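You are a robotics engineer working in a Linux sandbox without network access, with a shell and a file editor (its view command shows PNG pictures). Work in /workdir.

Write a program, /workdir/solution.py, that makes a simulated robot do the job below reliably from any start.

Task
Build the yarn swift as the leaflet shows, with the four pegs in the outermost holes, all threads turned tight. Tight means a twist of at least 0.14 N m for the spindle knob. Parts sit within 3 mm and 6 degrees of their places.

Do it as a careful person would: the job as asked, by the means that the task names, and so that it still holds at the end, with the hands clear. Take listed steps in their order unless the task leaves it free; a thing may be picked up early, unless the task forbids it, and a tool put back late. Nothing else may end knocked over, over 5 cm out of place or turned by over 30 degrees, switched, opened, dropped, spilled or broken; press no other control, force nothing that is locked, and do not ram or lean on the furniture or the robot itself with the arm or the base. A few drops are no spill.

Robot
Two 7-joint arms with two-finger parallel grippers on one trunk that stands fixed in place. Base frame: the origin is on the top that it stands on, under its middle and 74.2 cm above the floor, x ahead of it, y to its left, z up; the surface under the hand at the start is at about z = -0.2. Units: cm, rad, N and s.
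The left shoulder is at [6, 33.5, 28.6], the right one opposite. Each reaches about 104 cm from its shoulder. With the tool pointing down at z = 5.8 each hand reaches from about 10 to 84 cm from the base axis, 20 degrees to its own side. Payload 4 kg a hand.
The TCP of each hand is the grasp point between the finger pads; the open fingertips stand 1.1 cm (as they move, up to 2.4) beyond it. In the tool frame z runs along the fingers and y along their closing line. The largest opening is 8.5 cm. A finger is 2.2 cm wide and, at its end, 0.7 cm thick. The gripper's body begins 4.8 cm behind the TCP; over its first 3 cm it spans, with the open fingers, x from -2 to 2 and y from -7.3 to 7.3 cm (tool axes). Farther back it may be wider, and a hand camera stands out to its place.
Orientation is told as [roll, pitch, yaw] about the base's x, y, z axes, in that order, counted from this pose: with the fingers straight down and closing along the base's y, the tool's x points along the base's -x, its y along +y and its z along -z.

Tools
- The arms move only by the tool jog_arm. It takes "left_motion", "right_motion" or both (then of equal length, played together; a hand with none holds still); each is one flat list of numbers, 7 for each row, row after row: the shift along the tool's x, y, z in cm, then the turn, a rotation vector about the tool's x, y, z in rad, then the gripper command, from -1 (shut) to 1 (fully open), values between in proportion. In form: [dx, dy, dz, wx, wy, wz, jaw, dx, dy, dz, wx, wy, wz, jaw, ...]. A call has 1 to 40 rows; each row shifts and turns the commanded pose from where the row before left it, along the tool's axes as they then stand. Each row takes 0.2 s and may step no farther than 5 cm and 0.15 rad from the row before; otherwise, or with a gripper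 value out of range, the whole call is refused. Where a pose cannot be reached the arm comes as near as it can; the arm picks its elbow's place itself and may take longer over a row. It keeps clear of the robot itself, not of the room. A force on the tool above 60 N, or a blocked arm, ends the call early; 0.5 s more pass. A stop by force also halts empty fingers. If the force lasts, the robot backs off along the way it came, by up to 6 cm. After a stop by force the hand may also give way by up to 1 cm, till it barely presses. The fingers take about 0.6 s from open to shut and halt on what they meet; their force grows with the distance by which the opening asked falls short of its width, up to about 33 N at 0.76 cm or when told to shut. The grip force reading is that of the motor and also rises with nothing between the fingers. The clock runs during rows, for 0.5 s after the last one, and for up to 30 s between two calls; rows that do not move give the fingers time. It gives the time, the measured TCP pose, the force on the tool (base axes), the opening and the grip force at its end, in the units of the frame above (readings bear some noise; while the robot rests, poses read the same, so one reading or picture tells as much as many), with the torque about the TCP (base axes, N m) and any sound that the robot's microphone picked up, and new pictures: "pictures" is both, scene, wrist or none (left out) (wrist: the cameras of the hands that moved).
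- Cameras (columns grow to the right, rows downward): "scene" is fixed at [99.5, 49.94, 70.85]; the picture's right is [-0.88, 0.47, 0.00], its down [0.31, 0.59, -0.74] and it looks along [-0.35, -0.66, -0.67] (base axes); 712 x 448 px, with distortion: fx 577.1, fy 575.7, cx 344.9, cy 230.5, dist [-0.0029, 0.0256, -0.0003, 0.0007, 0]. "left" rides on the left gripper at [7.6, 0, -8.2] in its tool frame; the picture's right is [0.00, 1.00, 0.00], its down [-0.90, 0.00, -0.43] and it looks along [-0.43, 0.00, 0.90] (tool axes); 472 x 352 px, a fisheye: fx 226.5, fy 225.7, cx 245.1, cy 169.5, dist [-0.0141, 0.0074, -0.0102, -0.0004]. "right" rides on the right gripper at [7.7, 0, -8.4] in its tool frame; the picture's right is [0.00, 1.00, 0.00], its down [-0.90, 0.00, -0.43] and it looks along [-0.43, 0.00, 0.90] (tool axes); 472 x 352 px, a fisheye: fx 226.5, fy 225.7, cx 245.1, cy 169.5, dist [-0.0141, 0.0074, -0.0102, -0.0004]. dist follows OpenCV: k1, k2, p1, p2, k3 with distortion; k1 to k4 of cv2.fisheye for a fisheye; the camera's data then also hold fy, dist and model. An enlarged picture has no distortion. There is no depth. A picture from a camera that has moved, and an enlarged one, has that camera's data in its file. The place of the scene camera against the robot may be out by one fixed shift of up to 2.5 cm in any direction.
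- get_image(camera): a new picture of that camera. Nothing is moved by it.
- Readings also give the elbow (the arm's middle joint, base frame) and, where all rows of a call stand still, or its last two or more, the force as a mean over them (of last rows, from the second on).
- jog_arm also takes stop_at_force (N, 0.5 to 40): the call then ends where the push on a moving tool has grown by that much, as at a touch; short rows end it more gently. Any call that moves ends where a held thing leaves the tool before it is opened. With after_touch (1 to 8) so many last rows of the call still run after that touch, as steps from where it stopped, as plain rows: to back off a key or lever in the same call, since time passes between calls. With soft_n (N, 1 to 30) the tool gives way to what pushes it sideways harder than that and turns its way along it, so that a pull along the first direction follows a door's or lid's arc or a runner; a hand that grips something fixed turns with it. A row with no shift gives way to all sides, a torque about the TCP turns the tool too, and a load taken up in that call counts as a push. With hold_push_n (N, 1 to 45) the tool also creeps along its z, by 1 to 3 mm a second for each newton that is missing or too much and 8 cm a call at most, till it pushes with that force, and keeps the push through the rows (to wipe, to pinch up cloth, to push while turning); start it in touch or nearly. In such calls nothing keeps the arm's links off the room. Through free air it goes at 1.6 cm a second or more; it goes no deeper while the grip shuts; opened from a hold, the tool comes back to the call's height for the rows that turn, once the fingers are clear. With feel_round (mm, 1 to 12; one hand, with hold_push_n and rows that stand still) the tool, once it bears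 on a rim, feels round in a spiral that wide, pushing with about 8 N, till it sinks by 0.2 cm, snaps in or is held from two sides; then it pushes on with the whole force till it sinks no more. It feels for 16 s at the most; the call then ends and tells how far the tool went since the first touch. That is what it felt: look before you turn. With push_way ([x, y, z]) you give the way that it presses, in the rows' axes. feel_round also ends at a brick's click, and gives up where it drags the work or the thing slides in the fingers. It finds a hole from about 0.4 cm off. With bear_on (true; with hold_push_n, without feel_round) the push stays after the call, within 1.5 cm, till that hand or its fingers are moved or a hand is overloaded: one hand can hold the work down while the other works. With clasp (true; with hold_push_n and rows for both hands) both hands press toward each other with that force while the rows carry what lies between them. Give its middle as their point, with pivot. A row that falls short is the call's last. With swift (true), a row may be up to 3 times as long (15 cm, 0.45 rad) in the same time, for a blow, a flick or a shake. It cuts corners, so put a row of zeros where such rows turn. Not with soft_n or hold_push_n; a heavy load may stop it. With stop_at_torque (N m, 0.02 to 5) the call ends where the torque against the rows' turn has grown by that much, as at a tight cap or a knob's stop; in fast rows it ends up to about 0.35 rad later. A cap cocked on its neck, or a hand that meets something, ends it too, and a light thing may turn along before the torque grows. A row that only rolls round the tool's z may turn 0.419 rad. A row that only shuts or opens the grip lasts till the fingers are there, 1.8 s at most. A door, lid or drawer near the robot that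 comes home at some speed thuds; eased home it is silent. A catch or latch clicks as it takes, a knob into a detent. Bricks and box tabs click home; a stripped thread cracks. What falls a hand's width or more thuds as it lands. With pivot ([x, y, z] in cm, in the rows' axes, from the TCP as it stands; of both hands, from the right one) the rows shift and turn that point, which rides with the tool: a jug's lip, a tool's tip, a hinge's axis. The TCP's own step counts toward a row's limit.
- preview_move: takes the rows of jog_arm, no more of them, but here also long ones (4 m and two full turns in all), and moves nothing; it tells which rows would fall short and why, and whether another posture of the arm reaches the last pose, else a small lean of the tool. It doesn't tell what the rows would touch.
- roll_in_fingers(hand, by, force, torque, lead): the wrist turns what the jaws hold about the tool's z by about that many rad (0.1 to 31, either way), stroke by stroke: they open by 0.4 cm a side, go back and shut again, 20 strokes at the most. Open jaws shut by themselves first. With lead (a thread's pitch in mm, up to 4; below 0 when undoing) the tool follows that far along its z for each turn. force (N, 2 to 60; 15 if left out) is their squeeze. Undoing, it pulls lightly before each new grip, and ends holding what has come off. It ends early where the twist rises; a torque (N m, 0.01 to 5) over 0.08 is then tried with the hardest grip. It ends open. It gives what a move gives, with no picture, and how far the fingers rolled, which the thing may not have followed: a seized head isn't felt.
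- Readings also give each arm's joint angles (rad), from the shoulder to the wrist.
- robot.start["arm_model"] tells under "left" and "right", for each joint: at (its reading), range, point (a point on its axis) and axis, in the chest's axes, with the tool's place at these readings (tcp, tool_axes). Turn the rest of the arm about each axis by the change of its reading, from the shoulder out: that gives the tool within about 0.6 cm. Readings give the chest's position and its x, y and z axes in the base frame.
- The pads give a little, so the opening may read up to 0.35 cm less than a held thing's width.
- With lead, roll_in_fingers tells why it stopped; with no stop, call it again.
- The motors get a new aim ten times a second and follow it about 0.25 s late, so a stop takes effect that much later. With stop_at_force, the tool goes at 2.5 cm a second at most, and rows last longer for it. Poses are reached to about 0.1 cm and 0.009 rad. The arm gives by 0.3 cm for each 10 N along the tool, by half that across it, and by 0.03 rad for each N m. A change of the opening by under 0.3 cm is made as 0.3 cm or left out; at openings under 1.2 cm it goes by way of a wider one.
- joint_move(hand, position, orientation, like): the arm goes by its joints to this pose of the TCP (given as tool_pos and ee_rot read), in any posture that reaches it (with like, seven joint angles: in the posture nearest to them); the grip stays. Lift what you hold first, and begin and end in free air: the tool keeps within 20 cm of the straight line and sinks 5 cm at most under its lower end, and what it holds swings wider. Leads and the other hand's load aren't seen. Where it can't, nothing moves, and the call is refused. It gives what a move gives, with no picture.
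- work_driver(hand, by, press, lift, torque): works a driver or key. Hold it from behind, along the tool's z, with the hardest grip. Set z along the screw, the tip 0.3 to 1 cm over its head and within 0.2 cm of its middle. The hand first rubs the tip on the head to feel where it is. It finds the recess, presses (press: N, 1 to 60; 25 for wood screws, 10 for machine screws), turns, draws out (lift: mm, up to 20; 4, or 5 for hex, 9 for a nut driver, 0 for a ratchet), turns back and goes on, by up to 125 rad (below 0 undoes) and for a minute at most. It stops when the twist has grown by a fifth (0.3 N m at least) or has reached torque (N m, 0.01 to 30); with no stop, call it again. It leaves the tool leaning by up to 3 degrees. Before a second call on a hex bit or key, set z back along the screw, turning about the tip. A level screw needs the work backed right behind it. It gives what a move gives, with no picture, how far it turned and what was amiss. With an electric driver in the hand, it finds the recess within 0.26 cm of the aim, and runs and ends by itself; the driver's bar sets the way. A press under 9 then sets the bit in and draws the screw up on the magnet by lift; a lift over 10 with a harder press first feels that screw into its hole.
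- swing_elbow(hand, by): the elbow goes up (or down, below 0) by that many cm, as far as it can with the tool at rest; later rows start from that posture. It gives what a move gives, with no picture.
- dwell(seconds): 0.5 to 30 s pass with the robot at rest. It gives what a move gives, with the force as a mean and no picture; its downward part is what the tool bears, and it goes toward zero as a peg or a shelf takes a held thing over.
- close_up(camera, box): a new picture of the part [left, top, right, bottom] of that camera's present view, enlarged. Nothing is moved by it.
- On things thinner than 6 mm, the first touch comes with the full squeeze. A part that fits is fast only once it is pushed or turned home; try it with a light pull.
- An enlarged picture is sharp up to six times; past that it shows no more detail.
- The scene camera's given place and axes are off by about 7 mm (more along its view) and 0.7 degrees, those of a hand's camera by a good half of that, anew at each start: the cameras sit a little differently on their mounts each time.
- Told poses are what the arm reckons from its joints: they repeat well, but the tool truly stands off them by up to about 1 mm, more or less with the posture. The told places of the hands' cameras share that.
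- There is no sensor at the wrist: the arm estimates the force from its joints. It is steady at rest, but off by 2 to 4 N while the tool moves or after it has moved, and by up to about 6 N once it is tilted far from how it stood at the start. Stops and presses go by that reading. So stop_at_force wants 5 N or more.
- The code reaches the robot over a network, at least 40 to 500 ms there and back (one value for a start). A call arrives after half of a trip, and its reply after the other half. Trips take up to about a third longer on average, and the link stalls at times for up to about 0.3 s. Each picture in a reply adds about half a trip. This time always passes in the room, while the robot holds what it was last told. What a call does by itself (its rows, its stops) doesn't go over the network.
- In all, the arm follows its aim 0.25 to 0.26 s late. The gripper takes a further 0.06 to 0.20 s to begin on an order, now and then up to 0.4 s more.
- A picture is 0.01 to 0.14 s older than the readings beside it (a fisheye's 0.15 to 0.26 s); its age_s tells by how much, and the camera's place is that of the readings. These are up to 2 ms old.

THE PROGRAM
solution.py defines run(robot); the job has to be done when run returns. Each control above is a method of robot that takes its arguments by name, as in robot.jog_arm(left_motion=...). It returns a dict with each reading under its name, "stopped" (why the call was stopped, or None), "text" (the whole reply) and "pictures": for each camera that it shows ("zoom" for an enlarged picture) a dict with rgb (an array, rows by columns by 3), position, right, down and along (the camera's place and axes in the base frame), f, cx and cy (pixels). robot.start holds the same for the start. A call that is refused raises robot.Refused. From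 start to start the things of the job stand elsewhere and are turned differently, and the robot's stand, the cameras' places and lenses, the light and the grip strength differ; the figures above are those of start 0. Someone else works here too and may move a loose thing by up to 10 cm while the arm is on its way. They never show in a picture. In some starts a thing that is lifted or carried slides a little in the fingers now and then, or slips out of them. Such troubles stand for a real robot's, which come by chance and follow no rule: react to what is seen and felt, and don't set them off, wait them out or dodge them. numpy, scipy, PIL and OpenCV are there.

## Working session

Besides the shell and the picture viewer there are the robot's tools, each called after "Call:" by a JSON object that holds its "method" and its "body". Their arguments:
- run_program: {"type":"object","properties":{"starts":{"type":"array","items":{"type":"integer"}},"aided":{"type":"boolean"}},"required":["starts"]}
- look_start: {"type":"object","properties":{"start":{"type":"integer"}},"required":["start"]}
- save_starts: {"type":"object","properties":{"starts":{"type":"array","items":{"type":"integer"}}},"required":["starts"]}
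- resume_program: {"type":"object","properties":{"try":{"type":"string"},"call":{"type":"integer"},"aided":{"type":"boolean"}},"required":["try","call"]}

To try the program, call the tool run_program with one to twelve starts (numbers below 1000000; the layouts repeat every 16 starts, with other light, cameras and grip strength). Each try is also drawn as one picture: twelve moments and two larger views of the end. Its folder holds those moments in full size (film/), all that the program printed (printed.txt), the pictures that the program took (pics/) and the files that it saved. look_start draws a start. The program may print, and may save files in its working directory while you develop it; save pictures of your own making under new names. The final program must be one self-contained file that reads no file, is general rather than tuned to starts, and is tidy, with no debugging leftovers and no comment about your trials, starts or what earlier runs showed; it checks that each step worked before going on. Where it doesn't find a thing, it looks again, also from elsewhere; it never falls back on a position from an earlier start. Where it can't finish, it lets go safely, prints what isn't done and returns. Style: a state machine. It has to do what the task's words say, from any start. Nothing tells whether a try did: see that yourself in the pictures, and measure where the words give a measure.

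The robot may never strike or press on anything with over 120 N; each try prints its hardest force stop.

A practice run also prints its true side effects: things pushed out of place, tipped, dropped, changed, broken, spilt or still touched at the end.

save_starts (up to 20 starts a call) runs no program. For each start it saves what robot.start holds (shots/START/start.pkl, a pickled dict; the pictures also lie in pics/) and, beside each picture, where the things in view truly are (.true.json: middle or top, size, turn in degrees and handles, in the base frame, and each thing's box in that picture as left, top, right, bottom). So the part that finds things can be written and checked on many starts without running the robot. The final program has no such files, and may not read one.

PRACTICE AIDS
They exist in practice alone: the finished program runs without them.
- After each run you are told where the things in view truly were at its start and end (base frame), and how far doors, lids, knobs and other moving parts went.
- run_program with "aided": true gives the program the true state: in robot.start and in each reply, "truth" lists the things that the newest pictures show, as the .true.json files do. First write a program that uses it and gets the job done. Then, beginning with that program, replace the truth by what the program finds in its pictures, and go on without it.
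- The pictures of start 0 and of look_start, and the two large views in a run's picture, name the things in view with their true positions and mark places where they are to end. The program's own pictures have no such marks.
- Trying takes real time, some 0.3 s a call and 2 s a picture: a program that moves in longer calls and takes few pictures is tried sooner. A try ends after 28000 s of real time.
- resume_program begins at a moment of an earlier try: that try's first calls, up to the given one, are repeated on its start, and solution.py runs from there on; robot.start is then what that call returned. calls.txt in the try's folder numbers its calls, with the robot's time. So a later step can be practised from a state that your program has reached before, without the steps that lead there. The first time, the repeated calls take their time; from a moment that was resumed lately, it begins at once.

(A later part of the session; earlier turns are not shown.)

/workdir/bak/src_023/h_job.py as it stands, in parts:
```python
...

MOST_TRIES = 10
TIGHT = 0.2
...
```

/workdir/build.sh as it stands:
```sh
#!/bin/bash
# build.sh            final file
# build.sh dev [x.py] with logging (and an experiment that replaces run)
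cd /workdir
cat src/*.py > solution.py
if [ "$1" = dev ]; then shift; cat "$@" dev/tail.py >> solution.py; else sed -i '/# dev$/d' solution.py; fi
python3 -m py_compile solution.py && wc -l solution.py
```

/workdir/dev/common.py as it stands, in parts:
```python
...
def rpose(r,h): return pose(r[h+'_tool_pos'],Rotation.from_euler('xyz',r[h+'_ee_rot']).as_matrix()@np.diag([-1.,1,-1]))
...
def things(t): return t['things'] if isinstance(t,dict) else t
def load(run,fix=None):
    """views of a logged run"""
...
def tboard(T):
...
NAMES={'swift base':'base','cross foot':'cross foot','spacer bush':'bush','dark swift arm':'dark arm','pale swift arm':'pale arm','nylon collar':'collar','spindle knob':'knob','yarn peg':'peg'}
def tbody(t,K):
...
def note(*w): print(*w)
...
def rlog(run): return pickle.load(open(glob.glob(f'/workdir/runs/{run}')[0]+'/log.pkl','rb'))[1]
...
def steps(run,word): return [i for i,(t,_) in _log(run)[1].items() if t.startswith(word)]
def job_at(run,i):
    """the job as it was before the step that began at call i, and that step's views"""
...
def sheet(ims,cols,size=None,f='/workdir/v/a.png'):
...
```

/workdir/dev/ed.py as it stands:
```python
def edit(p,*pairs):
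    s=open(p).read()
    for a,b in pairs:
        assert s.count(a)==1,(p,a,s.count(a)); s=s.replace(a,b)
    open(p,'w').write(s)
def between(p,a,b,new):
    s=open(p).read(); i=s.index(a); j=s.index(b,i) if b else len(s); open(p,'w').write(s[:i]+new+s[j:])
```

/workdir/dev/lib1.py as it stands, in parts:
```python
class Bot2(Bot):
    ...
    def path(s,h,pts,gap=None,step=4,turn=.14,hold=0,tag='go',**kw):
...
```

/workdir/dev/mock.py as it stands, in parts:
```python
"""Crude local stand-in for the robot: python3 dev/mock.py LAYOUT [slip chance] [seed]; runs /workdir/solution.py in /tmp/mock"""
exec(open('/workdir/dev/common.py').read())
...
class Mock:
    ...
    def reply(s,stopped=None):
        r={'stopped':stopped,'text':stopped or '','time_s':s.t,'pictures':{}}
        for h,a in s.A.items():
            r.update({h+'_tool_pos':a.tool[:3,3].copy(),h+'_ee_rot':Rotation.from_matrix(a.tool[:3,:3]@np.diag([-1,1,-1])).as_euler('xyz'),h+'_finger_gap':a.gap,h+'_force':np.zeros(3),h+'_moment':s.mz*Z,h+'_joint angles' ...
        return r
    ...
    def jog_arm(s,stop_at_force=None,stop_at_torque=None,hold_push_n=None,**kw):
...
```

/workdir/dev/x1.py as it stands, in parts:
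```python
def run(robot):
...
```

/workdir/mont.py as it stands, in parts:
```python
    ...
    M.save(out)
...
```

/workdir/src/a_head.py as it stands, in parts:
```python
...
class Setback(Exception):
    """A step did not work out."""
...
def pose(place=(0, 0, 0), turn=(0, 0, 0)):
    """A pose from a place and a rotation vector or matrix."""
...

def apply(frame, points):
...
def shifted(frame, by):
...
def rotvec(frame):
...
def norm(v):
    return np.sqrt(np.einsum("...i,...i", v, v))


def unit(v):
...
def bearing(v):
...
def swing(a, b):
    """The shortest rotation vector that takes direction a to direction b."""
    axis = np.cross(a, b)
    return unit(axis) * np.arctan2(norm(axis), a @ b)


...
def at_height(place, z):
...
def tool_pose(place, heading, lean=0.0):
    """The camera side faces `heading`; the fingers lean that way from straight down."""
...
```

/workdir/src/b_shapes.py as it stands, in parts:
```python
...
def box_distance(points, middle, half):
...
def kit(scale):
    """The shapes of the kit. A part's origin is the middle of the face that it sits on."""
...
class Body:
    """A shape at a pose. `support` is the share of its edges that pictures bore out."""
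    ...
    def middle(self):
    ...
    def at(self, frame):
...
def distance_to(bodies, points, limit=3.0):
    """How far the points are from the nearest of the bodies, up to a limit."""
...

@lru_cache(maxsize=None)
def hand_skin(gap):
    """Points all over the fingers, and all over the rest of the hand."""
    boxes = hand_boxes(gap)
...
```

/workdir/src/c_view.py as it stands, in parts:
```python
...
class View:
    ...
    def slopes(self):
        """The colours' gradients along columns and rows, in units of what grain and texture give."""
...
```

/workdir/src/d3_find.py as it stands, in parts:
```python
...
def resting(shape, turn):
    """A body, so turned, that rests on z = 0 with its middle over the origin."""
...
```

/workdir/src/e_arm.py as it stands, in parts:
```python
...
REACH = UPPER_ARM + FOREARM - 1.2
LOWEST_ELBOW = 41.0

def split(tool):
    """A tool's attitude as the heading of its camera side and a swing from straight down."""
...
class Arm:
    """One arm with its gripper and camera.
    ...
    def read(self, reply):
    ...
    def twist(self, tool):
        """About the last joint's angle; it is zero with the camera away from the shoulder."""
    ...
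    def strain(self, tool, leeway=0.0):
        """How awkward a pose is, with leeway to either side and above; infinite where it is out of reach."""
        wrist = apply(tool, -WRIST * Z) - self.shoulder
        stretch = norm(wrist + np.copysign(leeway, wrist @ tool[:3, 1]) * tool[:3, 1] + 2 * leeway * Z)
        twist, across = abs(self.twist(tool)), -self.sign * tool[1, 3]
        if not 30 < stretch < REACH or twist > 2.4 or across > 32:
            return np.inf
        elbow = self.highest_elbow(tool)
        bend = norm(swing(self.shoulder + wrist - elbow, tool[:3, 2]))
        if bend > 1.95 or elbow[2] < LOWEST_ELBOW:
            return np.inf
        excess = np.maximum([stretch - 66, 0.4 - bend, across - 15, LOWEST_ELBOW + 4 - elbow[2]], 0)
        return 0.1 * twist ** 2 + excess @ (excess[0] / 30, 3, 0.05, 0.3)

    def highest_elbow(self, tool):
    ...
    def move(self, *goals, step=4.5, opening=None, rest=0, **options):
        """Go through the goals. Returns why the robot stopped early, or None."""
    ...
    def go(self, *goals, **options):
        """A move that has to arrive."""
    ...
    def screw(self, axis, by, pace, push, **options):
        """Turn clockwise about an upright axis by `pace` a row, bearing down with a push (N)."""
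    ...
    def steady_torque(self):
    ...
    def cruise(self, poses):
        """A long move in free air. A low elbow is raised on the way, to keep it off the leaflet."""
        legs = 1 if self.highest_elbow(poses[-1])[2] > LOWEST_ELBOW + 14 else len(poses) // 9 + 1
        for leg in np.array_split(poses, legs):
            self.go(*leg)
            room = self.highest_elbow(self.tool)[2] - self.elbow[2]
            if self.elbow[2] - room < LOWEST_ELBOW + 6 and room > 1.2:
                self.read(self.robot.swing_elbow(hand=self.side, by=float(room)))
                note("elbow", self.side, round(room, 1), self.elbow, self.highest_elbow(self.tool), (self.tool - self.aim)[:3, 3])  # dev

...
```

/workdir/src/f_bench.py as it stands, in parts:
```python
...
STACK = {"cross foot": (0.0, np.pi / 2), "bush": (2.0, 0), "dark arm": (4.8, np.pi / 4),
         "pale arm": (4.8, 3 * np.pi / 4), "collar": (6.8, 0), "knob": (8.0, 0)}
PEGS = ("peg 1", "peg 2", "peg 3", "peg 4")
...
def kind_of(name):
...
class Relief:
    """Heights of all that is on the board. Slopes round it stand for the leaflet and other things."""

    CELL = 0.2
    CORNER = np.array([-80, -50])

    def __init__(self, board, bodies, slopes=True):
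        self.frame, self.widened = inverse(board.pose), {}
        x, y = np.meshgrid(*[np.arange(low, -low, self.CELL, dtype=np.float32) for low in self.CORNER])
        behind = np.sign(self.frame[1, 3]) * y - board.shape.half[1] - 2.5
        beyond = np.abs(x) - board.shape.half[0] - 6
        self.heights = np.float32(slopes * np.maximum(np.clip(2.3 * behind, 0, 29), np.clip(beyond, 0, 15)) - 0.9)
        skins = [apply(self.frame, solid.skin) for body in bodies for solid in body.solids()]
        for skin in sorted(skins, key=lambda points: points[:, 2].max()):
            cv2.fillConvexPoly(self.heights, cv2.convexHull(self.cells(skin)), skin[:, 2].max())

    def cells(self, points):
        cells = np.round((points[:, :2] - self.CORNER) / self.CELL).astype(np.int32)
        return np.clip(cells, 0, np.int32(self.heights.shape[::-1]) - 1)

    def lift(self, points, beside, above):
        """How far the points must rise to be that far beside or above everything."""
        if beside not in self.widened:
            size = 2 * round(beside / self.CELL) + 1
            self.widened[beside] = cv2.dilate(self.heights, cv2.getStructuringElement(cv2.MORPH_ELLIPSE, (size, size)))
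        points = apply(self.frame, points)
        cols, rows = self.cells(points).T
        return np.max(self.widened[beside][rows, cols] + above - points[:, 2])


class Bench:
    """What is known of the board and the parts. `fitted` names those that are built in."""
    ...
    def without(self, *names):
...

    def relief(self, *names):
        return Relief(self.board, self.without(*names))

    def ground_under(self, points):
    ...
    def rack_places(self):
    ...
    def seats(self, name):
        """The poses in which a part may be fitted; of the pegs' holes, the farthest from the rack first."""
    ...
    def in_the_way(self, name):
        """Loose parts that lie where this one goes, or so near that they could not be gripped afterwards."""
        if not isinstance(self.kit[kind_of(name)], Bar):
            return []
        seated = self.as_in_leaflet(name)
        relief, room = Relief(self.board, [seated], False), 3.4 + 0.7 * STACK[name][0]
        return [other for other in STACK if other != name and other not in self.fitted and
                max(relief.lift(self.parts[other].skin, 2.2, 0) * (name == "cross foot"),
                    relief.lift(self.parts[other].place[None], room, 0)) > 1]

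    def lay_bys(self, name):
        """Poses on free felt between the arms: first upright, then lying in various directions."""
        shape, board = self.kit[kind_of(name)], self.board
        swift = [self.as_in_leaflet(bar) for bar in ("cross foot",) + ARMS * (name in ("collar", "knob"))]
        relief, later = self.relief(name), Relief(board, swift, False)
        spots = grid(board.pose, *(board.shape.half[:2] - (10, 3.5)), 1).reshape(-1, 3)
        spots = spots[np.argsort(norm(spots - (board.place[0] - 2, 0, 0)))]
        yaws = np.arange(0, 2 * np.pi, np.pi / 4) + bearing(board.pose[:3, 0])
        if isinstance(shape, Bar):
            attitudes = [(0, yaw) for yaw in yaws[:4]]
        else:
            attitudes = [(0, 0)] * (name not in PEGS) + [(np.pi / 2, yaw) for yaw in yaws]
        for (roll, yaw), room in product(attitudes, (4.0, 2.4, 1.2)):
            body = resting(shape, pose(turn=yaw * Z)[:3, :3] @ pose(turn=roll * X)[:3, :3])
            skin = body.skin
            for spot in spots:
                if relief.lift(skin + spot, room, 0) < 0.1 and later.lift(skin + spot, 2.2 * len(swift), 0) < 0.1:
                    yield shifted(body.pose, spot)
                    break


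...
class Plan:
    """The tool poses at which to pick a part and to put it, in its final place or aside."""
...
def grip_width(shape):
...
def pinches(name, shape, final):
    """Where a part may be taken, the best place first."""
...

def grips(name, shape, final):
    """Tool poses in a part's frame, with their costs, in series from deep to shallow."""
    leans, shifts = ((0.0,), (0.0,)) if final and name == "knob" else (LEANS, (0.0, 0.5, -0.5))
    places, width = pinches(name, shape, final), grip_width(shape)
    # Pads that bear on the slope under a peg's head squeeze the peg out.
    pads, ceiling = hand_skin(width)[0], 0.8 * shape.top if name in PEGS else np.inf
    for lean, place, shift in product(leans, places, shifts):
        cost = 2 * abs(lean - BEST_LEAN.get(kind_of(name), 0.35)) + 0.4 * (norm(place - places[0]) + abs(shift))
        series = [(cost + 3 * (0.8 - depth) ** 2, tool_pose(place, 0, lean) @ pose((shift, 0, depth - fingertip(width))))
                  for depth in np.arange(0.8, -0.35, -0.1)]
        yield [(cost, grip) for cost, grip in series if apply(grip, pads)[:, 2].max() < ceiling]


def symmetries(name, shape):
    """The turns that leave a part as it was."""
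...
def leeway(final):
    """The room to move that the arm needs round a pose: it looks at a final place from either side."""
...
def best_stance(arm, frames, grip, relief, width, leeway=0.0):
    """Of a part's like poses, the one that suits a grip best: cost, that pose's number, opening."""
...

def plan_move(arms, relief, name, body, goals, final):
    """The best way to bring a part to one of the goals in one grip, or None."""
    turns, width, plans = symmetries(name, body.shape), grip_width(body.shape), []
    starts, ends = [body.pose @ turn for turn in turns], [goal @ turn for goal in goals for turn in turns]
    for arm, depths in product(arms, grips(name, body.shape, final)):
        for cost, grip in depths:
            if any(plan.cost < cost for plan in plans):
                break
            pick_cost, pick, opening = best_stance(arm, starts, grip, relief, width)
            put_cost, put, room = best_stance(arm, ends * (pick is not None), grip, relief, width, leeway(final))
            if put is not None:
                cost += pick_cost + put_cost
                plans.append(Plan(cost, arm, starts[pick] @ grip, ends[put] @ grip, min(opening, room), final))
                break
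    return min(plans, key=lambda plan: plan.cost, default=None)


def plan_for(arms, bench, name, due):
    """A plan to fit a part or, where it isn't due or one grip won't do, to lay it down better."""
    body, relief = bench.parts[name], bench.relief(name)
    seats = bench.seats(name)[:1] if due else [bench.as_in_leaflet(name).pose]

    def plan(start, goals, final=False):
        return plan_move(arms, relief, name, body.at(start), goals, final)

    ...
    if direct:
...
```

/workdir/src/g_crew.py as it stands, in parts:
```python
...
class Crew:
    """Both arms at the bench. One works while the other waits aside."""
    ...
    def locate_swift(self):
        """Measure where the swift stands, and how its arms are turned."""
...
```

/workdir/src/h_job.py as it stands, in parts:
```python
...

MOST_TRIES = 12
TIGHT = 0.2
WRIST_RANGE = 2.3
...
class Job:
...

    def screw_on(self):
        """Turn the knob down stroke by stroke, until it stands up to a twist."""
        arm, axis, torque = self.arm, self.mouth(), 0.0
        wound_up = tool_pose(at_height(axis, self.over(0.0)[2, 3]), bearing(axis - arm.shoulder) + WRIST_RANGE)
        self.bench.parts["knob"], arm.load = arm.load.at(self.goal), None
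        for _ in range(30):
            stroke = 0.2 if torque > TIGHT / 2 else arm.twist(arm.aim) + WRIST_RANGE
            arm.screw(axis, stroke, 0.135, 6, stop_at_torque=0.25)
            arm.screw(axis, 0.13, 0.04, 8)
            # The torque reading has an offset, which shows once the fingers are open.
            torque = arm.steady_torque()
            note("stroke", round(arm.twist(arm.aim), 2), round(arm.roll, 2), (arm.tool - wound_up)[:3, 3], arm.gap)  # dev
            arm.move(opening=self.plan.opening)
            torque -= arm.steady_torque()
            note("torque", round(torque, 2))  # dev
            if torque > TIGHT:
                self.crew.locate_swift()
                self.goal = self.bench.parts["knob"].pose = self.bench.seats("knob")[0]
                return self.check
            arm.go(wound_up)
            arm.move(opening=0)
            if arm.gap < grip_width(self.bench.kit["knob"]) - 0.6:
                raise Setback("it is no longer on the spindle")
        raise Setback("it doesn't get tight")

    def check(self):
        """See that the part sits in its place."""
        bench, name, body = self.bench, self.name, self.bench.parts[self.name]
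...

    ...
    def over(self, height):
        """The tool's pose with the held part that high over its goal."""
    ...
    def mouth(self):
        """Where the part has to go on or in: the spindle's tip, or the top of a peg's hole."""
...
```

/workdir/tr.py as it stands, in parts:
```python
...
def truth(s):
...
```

```bash
cd /workdir && cat > /tmp/e1.py <<'EOF'
exec(open('/workdir/dev/ed.py').read())
between('src/h_job.py','    def screw_on(self):','    def check(self):','''    def screw_on(self):
        """Turn the knob down stroke by stroke, until it has twice stood up to a twist."""
        arm, axis, torque = self.arm, self.mouth(), 0.0
        wound_up = tool_pose(at_height(axis, self.over(0.0)[2, 3]), bearing(axis - arm.shoulder) + WRIST_RANGE)
        self.bench.parts["knob"], arm.load = arm.load.at(self.goal), None
        for _ in range(40):
            snug = torque > 0.6 * TIGHT
            # Bearing down keeps the swift from turning along on the felt.
            arm.screw(axis, 0.15 if snug else arm.twist(arm.aim) + WRIST_RANGE, 0.135, 9, stop_at_torque=0.25)
            arm.screw(axis, 0.13, 0.04, 11)
            # The torque reading has an offset, which shows once the fingers are open.
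            torque = arm.steady_torque()
            note("stroke", round(arm.twist(arm.aim), 2), round(arm.roll, 2), (arm.tool - wound_up)[:3, 3], arm.gap)  # dev
            arm.move(opening=self.plan.opening)
            torque -= arm.steady_torque()
            note("torque", round(torque, 2))  # dev
            if snug and torque > TIGHT:
                self.crew.locate_swift()
                self.goal = self.bench.parts["knob"].pose = self.bench.seats("knob")[0]
                return self.check
            arm.go(wound_up)
            arm.move(opening=0)
            if arm.gap < grip_width(self.bench.kit["knob"]) - 0.6:
                raise Setback("it is no longer on the spindle")
        raise Setback("it doesn't get tight")

''')
edit('dev/mock.py',("h+'_moment':s.mz*Z,","h+'_moment':s.mz*Z,h+'_elbow':a.highest_elbow(a.tool),"))
EOF
python3 /tmp/e1.py; cat > dev/t31.py <<'EOF'
"""planner on randomly dropped parts: python3 dev/t31.py NAME COUNT"""
exec(open('dev/common.py').read())
class Fake: pass
rng=np.random.default_rng(int((sys.argv+['0'])[3])); name=sys.argv[1]; res=Counter(); t0=time.time()
for it in range(int(sys.argv[2])):
    st=it%16; r=Fake(); r.start=pickle.load(open(f'shots/{st}/start.pkl','rb')); arms=Arm(r,'left'),Arm(r,'right')
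    T=truth(st); B,s=tboard(T); b=Bench(Body(kit(s)['board'],B),s); n=name if name!='peg' else PEGS[rng.integers(4)]
    for t in T:
        if t['name'] in NAMES and 'peg' not in t['name']: b.parts[NAMES[t['name']]]=tbody(t,b.kit).at(pose(at_height(t['centre'],B[2,3]),Z*np.radians(t['yaw'])))
    for m,f in zip(PEGS,b.rack_places()): b.parts[m]=Body(b.kit['peg'],f)
    for m in list(STACK)+list(PEGS):
        if m==n: break
        b.parts[m]=b.parts[m].at(b.seats(m)[0]); b.fitted.append(m)
    p0=b.parts[n].place; roll=rng.choice({'peg':[np.pi/2],'collar':[0],'bush':[0,np.pi/2],'knob':[0,np.pi/2,np.pi]}.get(name,[np.pi/2,np.pi])); R=b.relief(n); R=Relief(b.board,b.without(n),False)
    while 1:
        body=resting(b.parts[n].shape,(pose(turn=rng.uniform(0,7)*Z)@pose(turn=roll*X))[:3,:3]); body=body.at(shifted(body.pose,at_height(p0+rng.normal(size=3)*5,B[2,3])))
        if R.lift(body.skin,0.2,0)<.1 and min(distance_to(b.without(n)[1:],body.skin))>0: break
    b.parts[n]=body; out=[]; d=(st,n,round(roll,1),apply(inverse(B),body.middle).round()[:2],round(np.degrees(bearing((inverse(B)@body.pose)[:3,2]))))
    for k in range(6):
        try: p=plan_for(arms,b,n,True)
        except Setback as e: out.append('FAIL'); break
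        b.parts[n]=body.at(p.put@inverse(p.pick)@b.parts[n].pose); out.append(f'{p.arm.side[0]}{p.cost:.1f}')
        if p.final: break
    res['FAIL' if 'FAIL' in out else len(out)]+=1
    if 'FAIL' in out or len(out)>3: print(*d,out)
print(name,res,round(time.time()-t0))
EOF
export OMP_NUM_THREADS=1 OPENBLAS_NUM_THREADS=1; timeout 560 python3 dev/t31.py peg 32
```

```text
(no output)
```

```bash
cd /workdir && export OMP_NUM_THREADS=1 OPENBLAS_NUM_THREADS=1; timeout 500 python3 -u -m cProfile -s cumtime dev/t31.py peg 4 | head -32 | cut -c1-130
```

```text
2 peg 2 1.6 [45. -6.] -84 ['FAIL']
3 peg 2 1.6 [38. -3.] -97 ['FAIL']
peg Counter({2: 2, 'FAIL': 2}) 207
         272164776 function calls (272146607 primitive calls) in 207.293 seconds

   Ordered by: cumulative time

   ncalls  tottime  percall  cumtime  percall filename:lineno(function)
    539/1    0.008    0.000  207.296  207.296 {built-in method builtins.exec}
        1    0.005    0.005  207.296  207.296 t31.py:1(<module>)
        6    0.003    0.001  206.308   34.385 f_bench.py:240(plan_for)
      198    0.004    0.000  205.390    1.037 f_bench.py:245(plan)
      198    0.556    0.003  205.385    1.037 f_bench.py:223(plan_move)
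   426192    8.067    0.000  179.087    0.000 f_bench.py:209(best_stance)
  1181249   11.193    0.000  141.571    0.000 e_arm.py:52(strain)
  1181249    2.753    0.000   84.087    0.000 e_arm.py:47(twist)
  1616531    6.436    0.000   80.550    0.000 a_head.py:76(swing)
  1181249    4.061    0.000   77.180    0.000 e_arm.py:9(split)
  1915907   21.088    0.000   69.359    0.000 numeric.py:1556(cross)
  5747721   11.600    0.000   43.810    0.000 numeric.py:1482(moveaxis)
   333645    1.001    0.000   29.318    0.000 f_bench.py:198(crowding)
 11495958   17.123    0.000   27.114    0.000 numeric.py:1420(normalize_axis_tuple)
    25146    1.121    0.000   25.362    0.001 f_bench.py:172(grips)
   729235    5.872    0.000   25.101    0.000 f_bench.py:34(lift)
  5755933   11.437    0.000   21.601    0.000 a_head.py:56(norm)
   299376    2.580    0.000   19.295    0.000 a_head.py:90(tool_pose)
  1785720    4.335    0.000   17.158    0.000 a_head.py:32(pose)
   435278    4.809    0.000   15.530    0.000 e_arm.py:66(highest_elbow)
  4624553   13.602    0.000   13.602    0.000 a_head.py:40(apply)
   729473    5.819    0.000   13.462    0.000 f_bench.py:30(cells)
  2052417    4.178    0.000   11.966    0.000 a_head.py:60(unit)
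   737398    2.609    0.000    8.321    0.000 a_head.py:64(compass)
```

```bash
cd /workdir && cat > /tmp/e1.py <<'EOF'
exec(open('/workdir/dev/ed.py').read())
edit('src/a_head.py',('''    axis = np.cross(a, b)
    return unit(axis) * np.arctan2(norm(axis), a @ b)
''','''    axis = a[[1, 2, 0]] * b[[2, 0, 1]] - a[[2, 0, 1]] * b[[1, 2, 0]]
    return unit(axis) * np.arctan2(norm(axis), a @ b)
'''),
('''    return np.sqrt(np.einsum("...i,...i", v, v))
''','''    return np.sqrt(v @ v if v.ndim == 1 else np.einsum("...i,...i", v, v))
'''))
edit('src/f_bench.py',
('''    """Heights of all that is on the board. Slopes round it stand for the leaflet and other things."""
''','''    """Heights of all that is on the board. Slopes stand for the leaflet behind it and for things beyond its ends."""
'''),
('''bodies, slopes=True):''','''bodies, slopes=(2.3, 1.0)):'''),
('''        self.heights = np.float32(slopes * np.maximum(np.clip(2.3 * behind, 0, 29), np.clip(beyond, 0, 15)) - 0.9)
''','''        self.heights = np.float32(np.maximum(np.clip(slopes[0] * behind, 0, 29), np.clip(slopes[1] * beyond, 0, 15)) - 0.9)
'''),
('''[seated], False)''','''[seated], (0, 0))'''),('''swift, False)''','''swift, (0, 0))'''),
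('''def grips(name, shape, final):
''','''@lru_cache(maxsize=None)
def grips(name, shape, final):
'''),
('''    places, width = pinches(name, shape, final), grip_width(shape)
''','''    places, width, found = pinches(name, shape, final), grip_width(shape), []
'''),
('''        yield [(cost, grip) for cost, grip in series if apply(grip, pads)[:, 2].max() < ceiling]
''','''        found.append([(cost, grip) for cost, grip in series if apply(grip, pads)[:, 2].max() < ceiling])
    return sorted(filter(None, found), key=lambda series: series[0][0])
'''),
('''bench.parts[name], bench.relief(name)
''','''bench.parts[name], Relief(bench.board, bench.without(name), (2.3, 0))
'''))
between('src/f_bench.py','def plan_move(','def plan_for','''def plan_move(arms, relief, name, body, goals, final):
    """The best way to bring a part to one of the goals in one grip, or None."""
    turns, width, plans = symmetries(name, body.shape), grip_width(body.shape), []
    starts, ends = [body.pose @ turn for turn in turns], [goal @ turn for goal in goals for turn in turns]

    def attempt(arm, cost, grip):
        pick_cost, pick, opening = best_stance(arm, starts, grip, relief, width)
        put_cost, put, room = best_stance(arm, ends * (pick is not None), grip, relief, width, leeway(final))
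        if put is None:
            return None
        return Plan(cost + pick_cost + put_cost, arm, starts[pick] @ grip, ends[put] @ grip, min(opening, room), final)

    for series, arm in product(grips(name, body.shape, final), arms):
        if any(plan.cost < series[0][0] for plan in plans):
            break
        if attempt(arm, *series[-1]):
            plans.append(next(filter(None, (attempt(arm, *grip) for grip in series))))
    return min(plans, key=lambda plan: plan.cost, default=None)


''')
edit('dev/t31.py',("b.without(n),False)","b.without(n),(0,0))"))
EOF
python3 /tmp/e1.py; export OMP_NUM_THREADS=1 OPENBLAS_NUM_THREADS=1; timeout 560 python3 -u dev/t31.py peg 32
```

```text
3 peg 2 1.6 [38. -3.] -97 ['FAIL']
6 peg 2 1.6 [26.  5.] 33 ['FAIL']
8 peg 1 1.6 [35. 15.] -147 ['FAIL']
11 peg 2 1.6 [39. 22.] 141 ['FAIL']
12 peg 4 1.6 [ 29. -16.] -105 ['FAIL']
6 peg 2 1.6 [30. 13.] -91 ['FAIL']
13 peg 1 1.6 [28. 15.] -27 ['FAIL']
peg Counter({2: 13, 1: 12, 'FAIL': 7}) 104
```

```bash
cd /workdir && cat > /tmp/e1.py <<'EOF'
exec(open('/workdir/dev/ed.py').read())
edit('src/f_bench.py',
('''    """Heights of all that is on the board. Slopes stand for the leaflet behind it and for things beyond its ends."""
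''','''    """Heights of all that is on the board.

    Slopes stand for the leaflet behind it and for things beyond its ends; `spare` sets them back.
    """
'''),
('''bodies, slopes=(2.3, 1.0)):''','''bodies, spare=(0, 0)):'''),
('''board.shape.half[1] - 2.5
''','''board.shape.half[1] - 2.5 - spare[1]
'''),('''board.shape.half[0] - 6
''','''board.shape.half[0] - 6 - spare[0]
'''),
('''np.clip(slopes[0] * behind, 0, 29), np.clip(slopes[1] * beyond, 0, 15))''','''np.clip(2.3 * behind, 0, 29), np.clip(beyond, 0, 15))'''),
('''[seated], (0, 0))''','''[seated], (99, 99))'''),('''swift, (0, 0))''','''swift, (99, 99))'''),
('''Relief(bench.board, bench.without(name), (2.3, 0))
''','''bench.relief(name)
'''),
('''    def relief(self, *names):
        return Relief(self.board, self.without(*names))
''','''    def relief(self, name=None):
        """The relief, if need be without a part. Where that lies off the board, the table is clear."""
        if not name:
            return Relief(self.board, self.without())
        frame = inverse(self.board.pose)
        x, y, _ = apply(frame, self.parts[name].middle)
        out = np.array([abs(x), y * np.sign(frame[1, 3])]) - self.board.shape.half[:2]
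        return Relief(self.board, self.without(name), np.maximum(out + 2, 0))
'''))
edit('dev/t31.py',("out.append('FAIL'); break","""
            out.append('FAIL'); R=b.relief(n); sh=b.parts[n].shape; S=[b.parts[n].pose@t for t in symmetries(n,sh)]
            out.append(sum(best_stance(a,S,g[-1][1],R,grip_width(sh))[1] is not None for a in arms for g in grips(n,sh,False))); out.append(len(list(b.lay_bys(n))))
            H=u8(b.relief().heights*14+30)[::-1]; c=R.cells(apply(R.frame,b.parts[n].middle[None]))[0]; ims.append(H[500-c[1]-80:500-c[1]+80,c[0]-80:c[0]+80]); break"""),("rng=np","ims=[]; rng=np"),("print(name,res","ims and sheet(ims,8); print(name,res"))
EOF
python3 /tmp/e1.py; grep -n "relief(" src/*.py; export OMP_NUM_THREADS=1 OPENBLAS_NUM_THREADS=1; timeout 560 python3 -u dev/t31.py peg 32
```

```text
src/f_bench.py:61:    def relief(self, name=None):
src/f_bench.py:133:        relief, later = self.relief(name), Relief(board, swift, (99, 99))
src/f_bench.py:256:    body, relief = bench.parts[name], bench.relief(name)
src/g_crew.py:45:        relief, hull = self.bench.relief(), arm.hull()
src/g_crew.py:62:        relief, options = self.bench.relief(), []
src/h_job.py:70:        rise = self.bench.relief().lift(apply(plan.pick, hand), 2.0, 1.6)
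src/h_job.py:235:                                               bench.relief(), grip_width(arm.load.shape), leeway(final))
11 peg 2 1.6 [32. 13.] -98 ['FAIL', 0, 24]
12 peg 2 1.6 [31. 12.] 81 ['FAIL', 0, 24]
1 peg 1 1.6 [28. 15.] -25 ['FAIL', 0, 24]
11 peg 2 1.6 [30. -1.] -88 ['FAIL', 0, 24]
15 peg 3 1.6 [32. -6.] -81 ['FAIL', 0, 24]
peg Counter({2: 17, 1: 10, 'FAIL': 5}) 115
```

View /workdir/v/a.png

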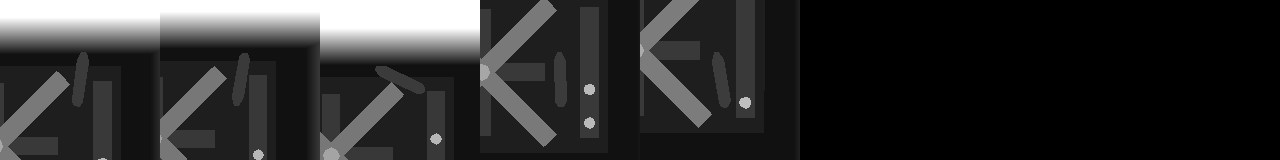

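```bash
cd /workdir && cat > /tmp/e1.py <<'EOF'
exec(open('/workdir/dev/ed.py').read())
edit('src/f_bench.py',("        if not name:\n","        if name not in self.parts:\n"))
edit('src/h_job.py',("MOST_TRIES = 12","MOST_TRIES = 10"))
EOF
python3 /tmp/e1.py; cat > dev/chaos.py <<'EOF'


# practice only: lets go of parts early in the carry
CHAOS = {'peg': .5, 'bush': .7, 'knob': .7, 'collar': .5, 'cross foot': .3, 'dark arm': .3, 'pale arm': .3}
_follow = Arm.follow; _done = set(); _rng = None
def follow(self, poses, opening=None, **options):
    global _rng
    state, _, name = self.robot.tag.partition(' ')
    _rng = _rng or np.random.default_rng(int(abs(self.fix[0, 3]) * 1e6))
    if self.load and state in ('align', 'lay_down') and name not in _done:
        _done.add(name)
        if _rng.random() < CHAOS[kind_of(name)]:
            k = _rng.integers(2, 7); path = [self.aim] + poses[:k + 1]; path += [path[-1]] * (k + 7 - len(path))
            jaw = [-1] * (k - 1) + [min(1, 2 * (self.gap + (1.3 if name in PEGS else .5)) / 8.5 - 1)] * 4 + [-1] * 3
            rows = [[*s[:3, 3], *rotvec(s), g] for s, g in zip([inverse(a) @ b for a, b in zip(path, path[1:])], jaw)]
            self.read(self.robot.jog_arm(**{self.side + '_motion': np.round(rows, 6).ravel().tolist()})); self.aim = self.tool
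            return 'DROP'
    return _follow(self, poses, opening, **options)
Arm.follow = follow
_locate = Crew.locate; _lost = Counter()
def locate(self, name, views=()):
    if _lost[name] >= 2: raise Setback('lost')
    try: _locate(self, name, views)
    except Setback: _lost[name] += 1; raise
Crew.locate = locate
_print = print; _said = set()
def print(*w, **k):
    if k or w not in _said: _print(*w, **k)
    if not k: _said.add(w)
EOF
./build.sh dev dev/chaos.py; export OMP_NUM_THREADS=1 OPENBLAS_NUM_THREADS=1; python3 dev/t15.py 0 7 8 10 12 13 ; timeout 500 python3 dev/mock.py 13 | grep -v touch
```

```text
1801 solution.py
0 5 dark*[ -5. -11.]:r l0.15 c1.3 t1.4>-0.2 | foot*[-20.  -4.]:r l0.38 MIS-0.34 c1.8 t-1.5>-0.9 | foot:r l0.15 c1.7 t-1.0>-0.6 | pale:r l0.15 c2.7 t1.7>0.3
7 4 foot*[-27. -12.]:r l0.19 MIS0.22 c1.7 t1.5>0.9 | knob*[-4. -4.]:r l0.00 c0.0 t-0.1>-0.1 | dark:r l0.15 c2.5 t1.7>-1.5
8 4 the cross foot can't be gripped where it is | pale:l l0.15 c1.8 t-1.0>1.3 | collar:r l0.15 c3.1 t0.1>0.1 | knob*[-3.  2.]:r l0.00 c0.0 t-0.1>-0.0
10 3 dark:l l-0.30 c4.1 t2.3>-0.4 | collar:r l0.15 c1.8 t-0.0>0.0 | knob*[-3.  3.]:r l0.00 c0.0 t-0.1>0.0
12 5 dark*[-27.  -6.]:l l0.35 c1.0 t-1.2>-0.0 | foot*[-7. -8.]:r l0.35 MIS0.36 c3.4 t1.3>-0.6 | foot:l l0.15 c2.4 t0.7>0.2 | collar:l l0.00 c1.9 t-0.1>-0.1
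13 7 bush:l l0.80 c3.5 t0.7>-1.1 | collar*[-4. -4.]:l l0.00 c1.8 t-0.0>0.0 | knob*[-3.  2.]:r l0.00 c0.0 t-0.1>-0.1
  MOCK 1 WRIST STOP left
  MOCK 11 joint move roll 0.06830267584461458
  MOCK 166 laid bush 1.9 1.6
bush: DROP
  MOCK 247 laid collar 1.7 0.0
collar: DROP
  MOCK 398 laid knob 1.8 0.0
knob: DROP
  MOCK 815 laid peg 4 3.4 1.6
peg 4: DROP
The swift is built.
real 153 cpu 153 calls 535 from 8076
13 t 885 off: {}
```

```bash
cd /workdir && cat > /tmp/t.py <<'EOF'
exec(open('dev/common.py').read())
i=steps('023_start8','reach')[0]; j,V=job_at('023_start8',i); b=j.bench; f=b.parts['cross foot']; print(f.pose[:3], apply(inverse(b.board.pose),f.middle), b.board.shape.half)
for LOWEST_ELBOW in(30,37,38,39,40,41):
    try: p=plan_for(j.crew.arms,b,'cross foot',True); print(LOWEST_ELBOW,round(p.cost,1),p.pick[:3,3],p.pick[:3,2],p.arm.highest_elbow(p.pick),apply(p.pick,-31*Z))
    except Setback as e: print(e)
print([t for t in truth(8) if 'leaflet' in t['name']])
# contact geometry: height of the upper arm's axis over the leaflet, at several depths
for run,ks in(('023_start8',(69,71,72,81,83,84,86)),('024_start13',(104,105,117,118,120,121))):
    L=[t for t in truth(int(run.split('start')[1])) if 'leaflet' in t['name']][0]; F=inverse(pose(L['centre'],Z*np.radians(L['yaw']))); log=rlog(run); h,sg=('right',-1) if '8' in run else('left',1)
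    for k in ks:
        r=log[k-1][2]; P=apply(F,np.linspace((6,33*sg,28.6),r[h+'_elbow'],50)); w=apply(F,apply(rpose(r,h),-31*Z)); P=np.vstack([P,np.linspace(P[-1],w,30)]); hs=np.array(L['size'])/2
        print(k,[round(box_distance(P,np.array([0,y,hs[2]]),np.array([hs[0],0,0])).min(),1) for y in(0,3,6,9)],'leant' in r['text'],end='; ')
EOF
python3 /tmp/t.py | sed 's/np.float64//g'
```

```text
[[-0.011 -0.951  0.309 76.344]
 [ 1.    -0.011 -0.    -3.841]
 [ 0.004  0.309  0.951 -0.283]] [ -5.532 -16.617   0.552] [38.105 15.335  1.394]
30 4.7 [76.641 -4.694  2.95 ] [-0.006  0.523 -0.853] [ 46.705 -26.036  36.841] [ 76.822 -20.897  29.378]
37 6.0 [76.678 -8.042  2.885] [-0.004  0.343 -0.939] [ 46.398 -24.816  37.225] [ 76.797 -18.671  32.005]
38 6.7 [ 76.702 -10.142   2.885] [-0.004  0.343 -0.939] [ 46.42  -26.013  38.124] [ 76.82  -20.771  32.005]
39 7.8 [ 76.735 -13.142   2.885] [-0.004  0.343 -0.939] [ 46.454 -27.722  39.031] [ 76.854 -23.771  32.005]
the cross foot can't be gripped where it is
the cross foot can't be gripped where it is
[{'name': 'yarn swift leaflet', 'centre': [27.4, -16.8, 12.7], 'size': [42.9, 19.7, 27.1], 'yaw': 99.0, 'tilt': 0, 'foot_top_z': [-0.9, 26.2], 'box': [337, 25, 535, 221]}]
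69 [(6.2), (5.7), (5.2), (4.8)] False; 71 [(6.2), (5.7), (5.2), (4.7)] False; 72 [(5.5), (5.1), (4.7), (4.3)] True; 81 [(6.4), (5.9), (5.4), (4.9)] False; 83 [(6.5), (5.9), (5.4), (4.9)] False; 84 [(5.6), (5.2), (4.8), (4.4)] True; 86 [(5.8), (5.4), (4.9), (4.5)] True; 104 [(7.3), (6.0), (5.2), (6.0)] False; 105 [(4.6), (4.9), (3.9), (5.0)] True; 117 [(7.7), (6.1), (5.6), (6.5)] False; 118 [(5.9), (4.9), (4.4), (5.6)] True; 120 [(6.1), (5.1), (4.5), (5.7)] True; 121 [(18.1), (18.0), (18.0), (18.2)] False; 
```

```bash
cd /workdir && cat > /tmp/e1.py <<'EOF'
exec(open('/workdir/dev/ed.py').read())
edit('src/e_arm.py',("LOWEST_ELBOW = 41.0","LOWEST_ELBOW = 36.5"),
('''LOWEST_ELBOW + 4 - elbow[2]], 0)
        return 0.1 * twist ** 2 + excess @ (excess[0] / 30, 3, 0.05, 0.3)
''','''LOWEST_ELBOW + 8 - elbow[2]], 0)
        return 0.1 * twist ** 2 + excess @ (excess[0] / 30, 3, 0.05, excess[3] / 6)
'''),("LOWEST_ELBOW + 14","LOWEST_ELBOW + 18"),("LOWEST_ELBOW + 6","LOWEST_ELBOW + 10"))
EOF
python3 /tmp/e1.py; ./build.sh dev dev/chaos.py; export OMP_NUM_THREADS=1 OPENBLAS_NUM_THREADS=1; python3 dev/t15.py 8 12 13
```

```text
1801 solution.py
8 4 foot*[-17. -12.]:r l0.34 MIS0.34 c12.3 t1.5>0.7 | foot:r l0.15 c3.2 t0.7>-0.8 | pale:l l0.15 c1.8 t-1.0>1.3 | collar:r l0.15 c3.1 t0.1>0.1 | knob*[-3.  2.]:r l0.00 c0.0 t-0.1>-0.0
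12 6 dark*[-27.  -6.]:l l0.35 c1.0 t-1.2>-0.0 | foot*[-7. -8.]:r l0.35 MIS0.36 c3.2 t1.3>-0.6 | foot:l l0.15 c2.4 t0.7>0.2 | collar:l l0.00 c1.9 t-0.1>-0.1
13 6 bush:l l0.80 c3.5 t0.7>-1.1 | collar*[-4. -4.]:l l0.00 c1.8 t-0.0>0.0 | knob*[-3.  2.]:r l0.00 c0.0 t-0.1>-0.1
```

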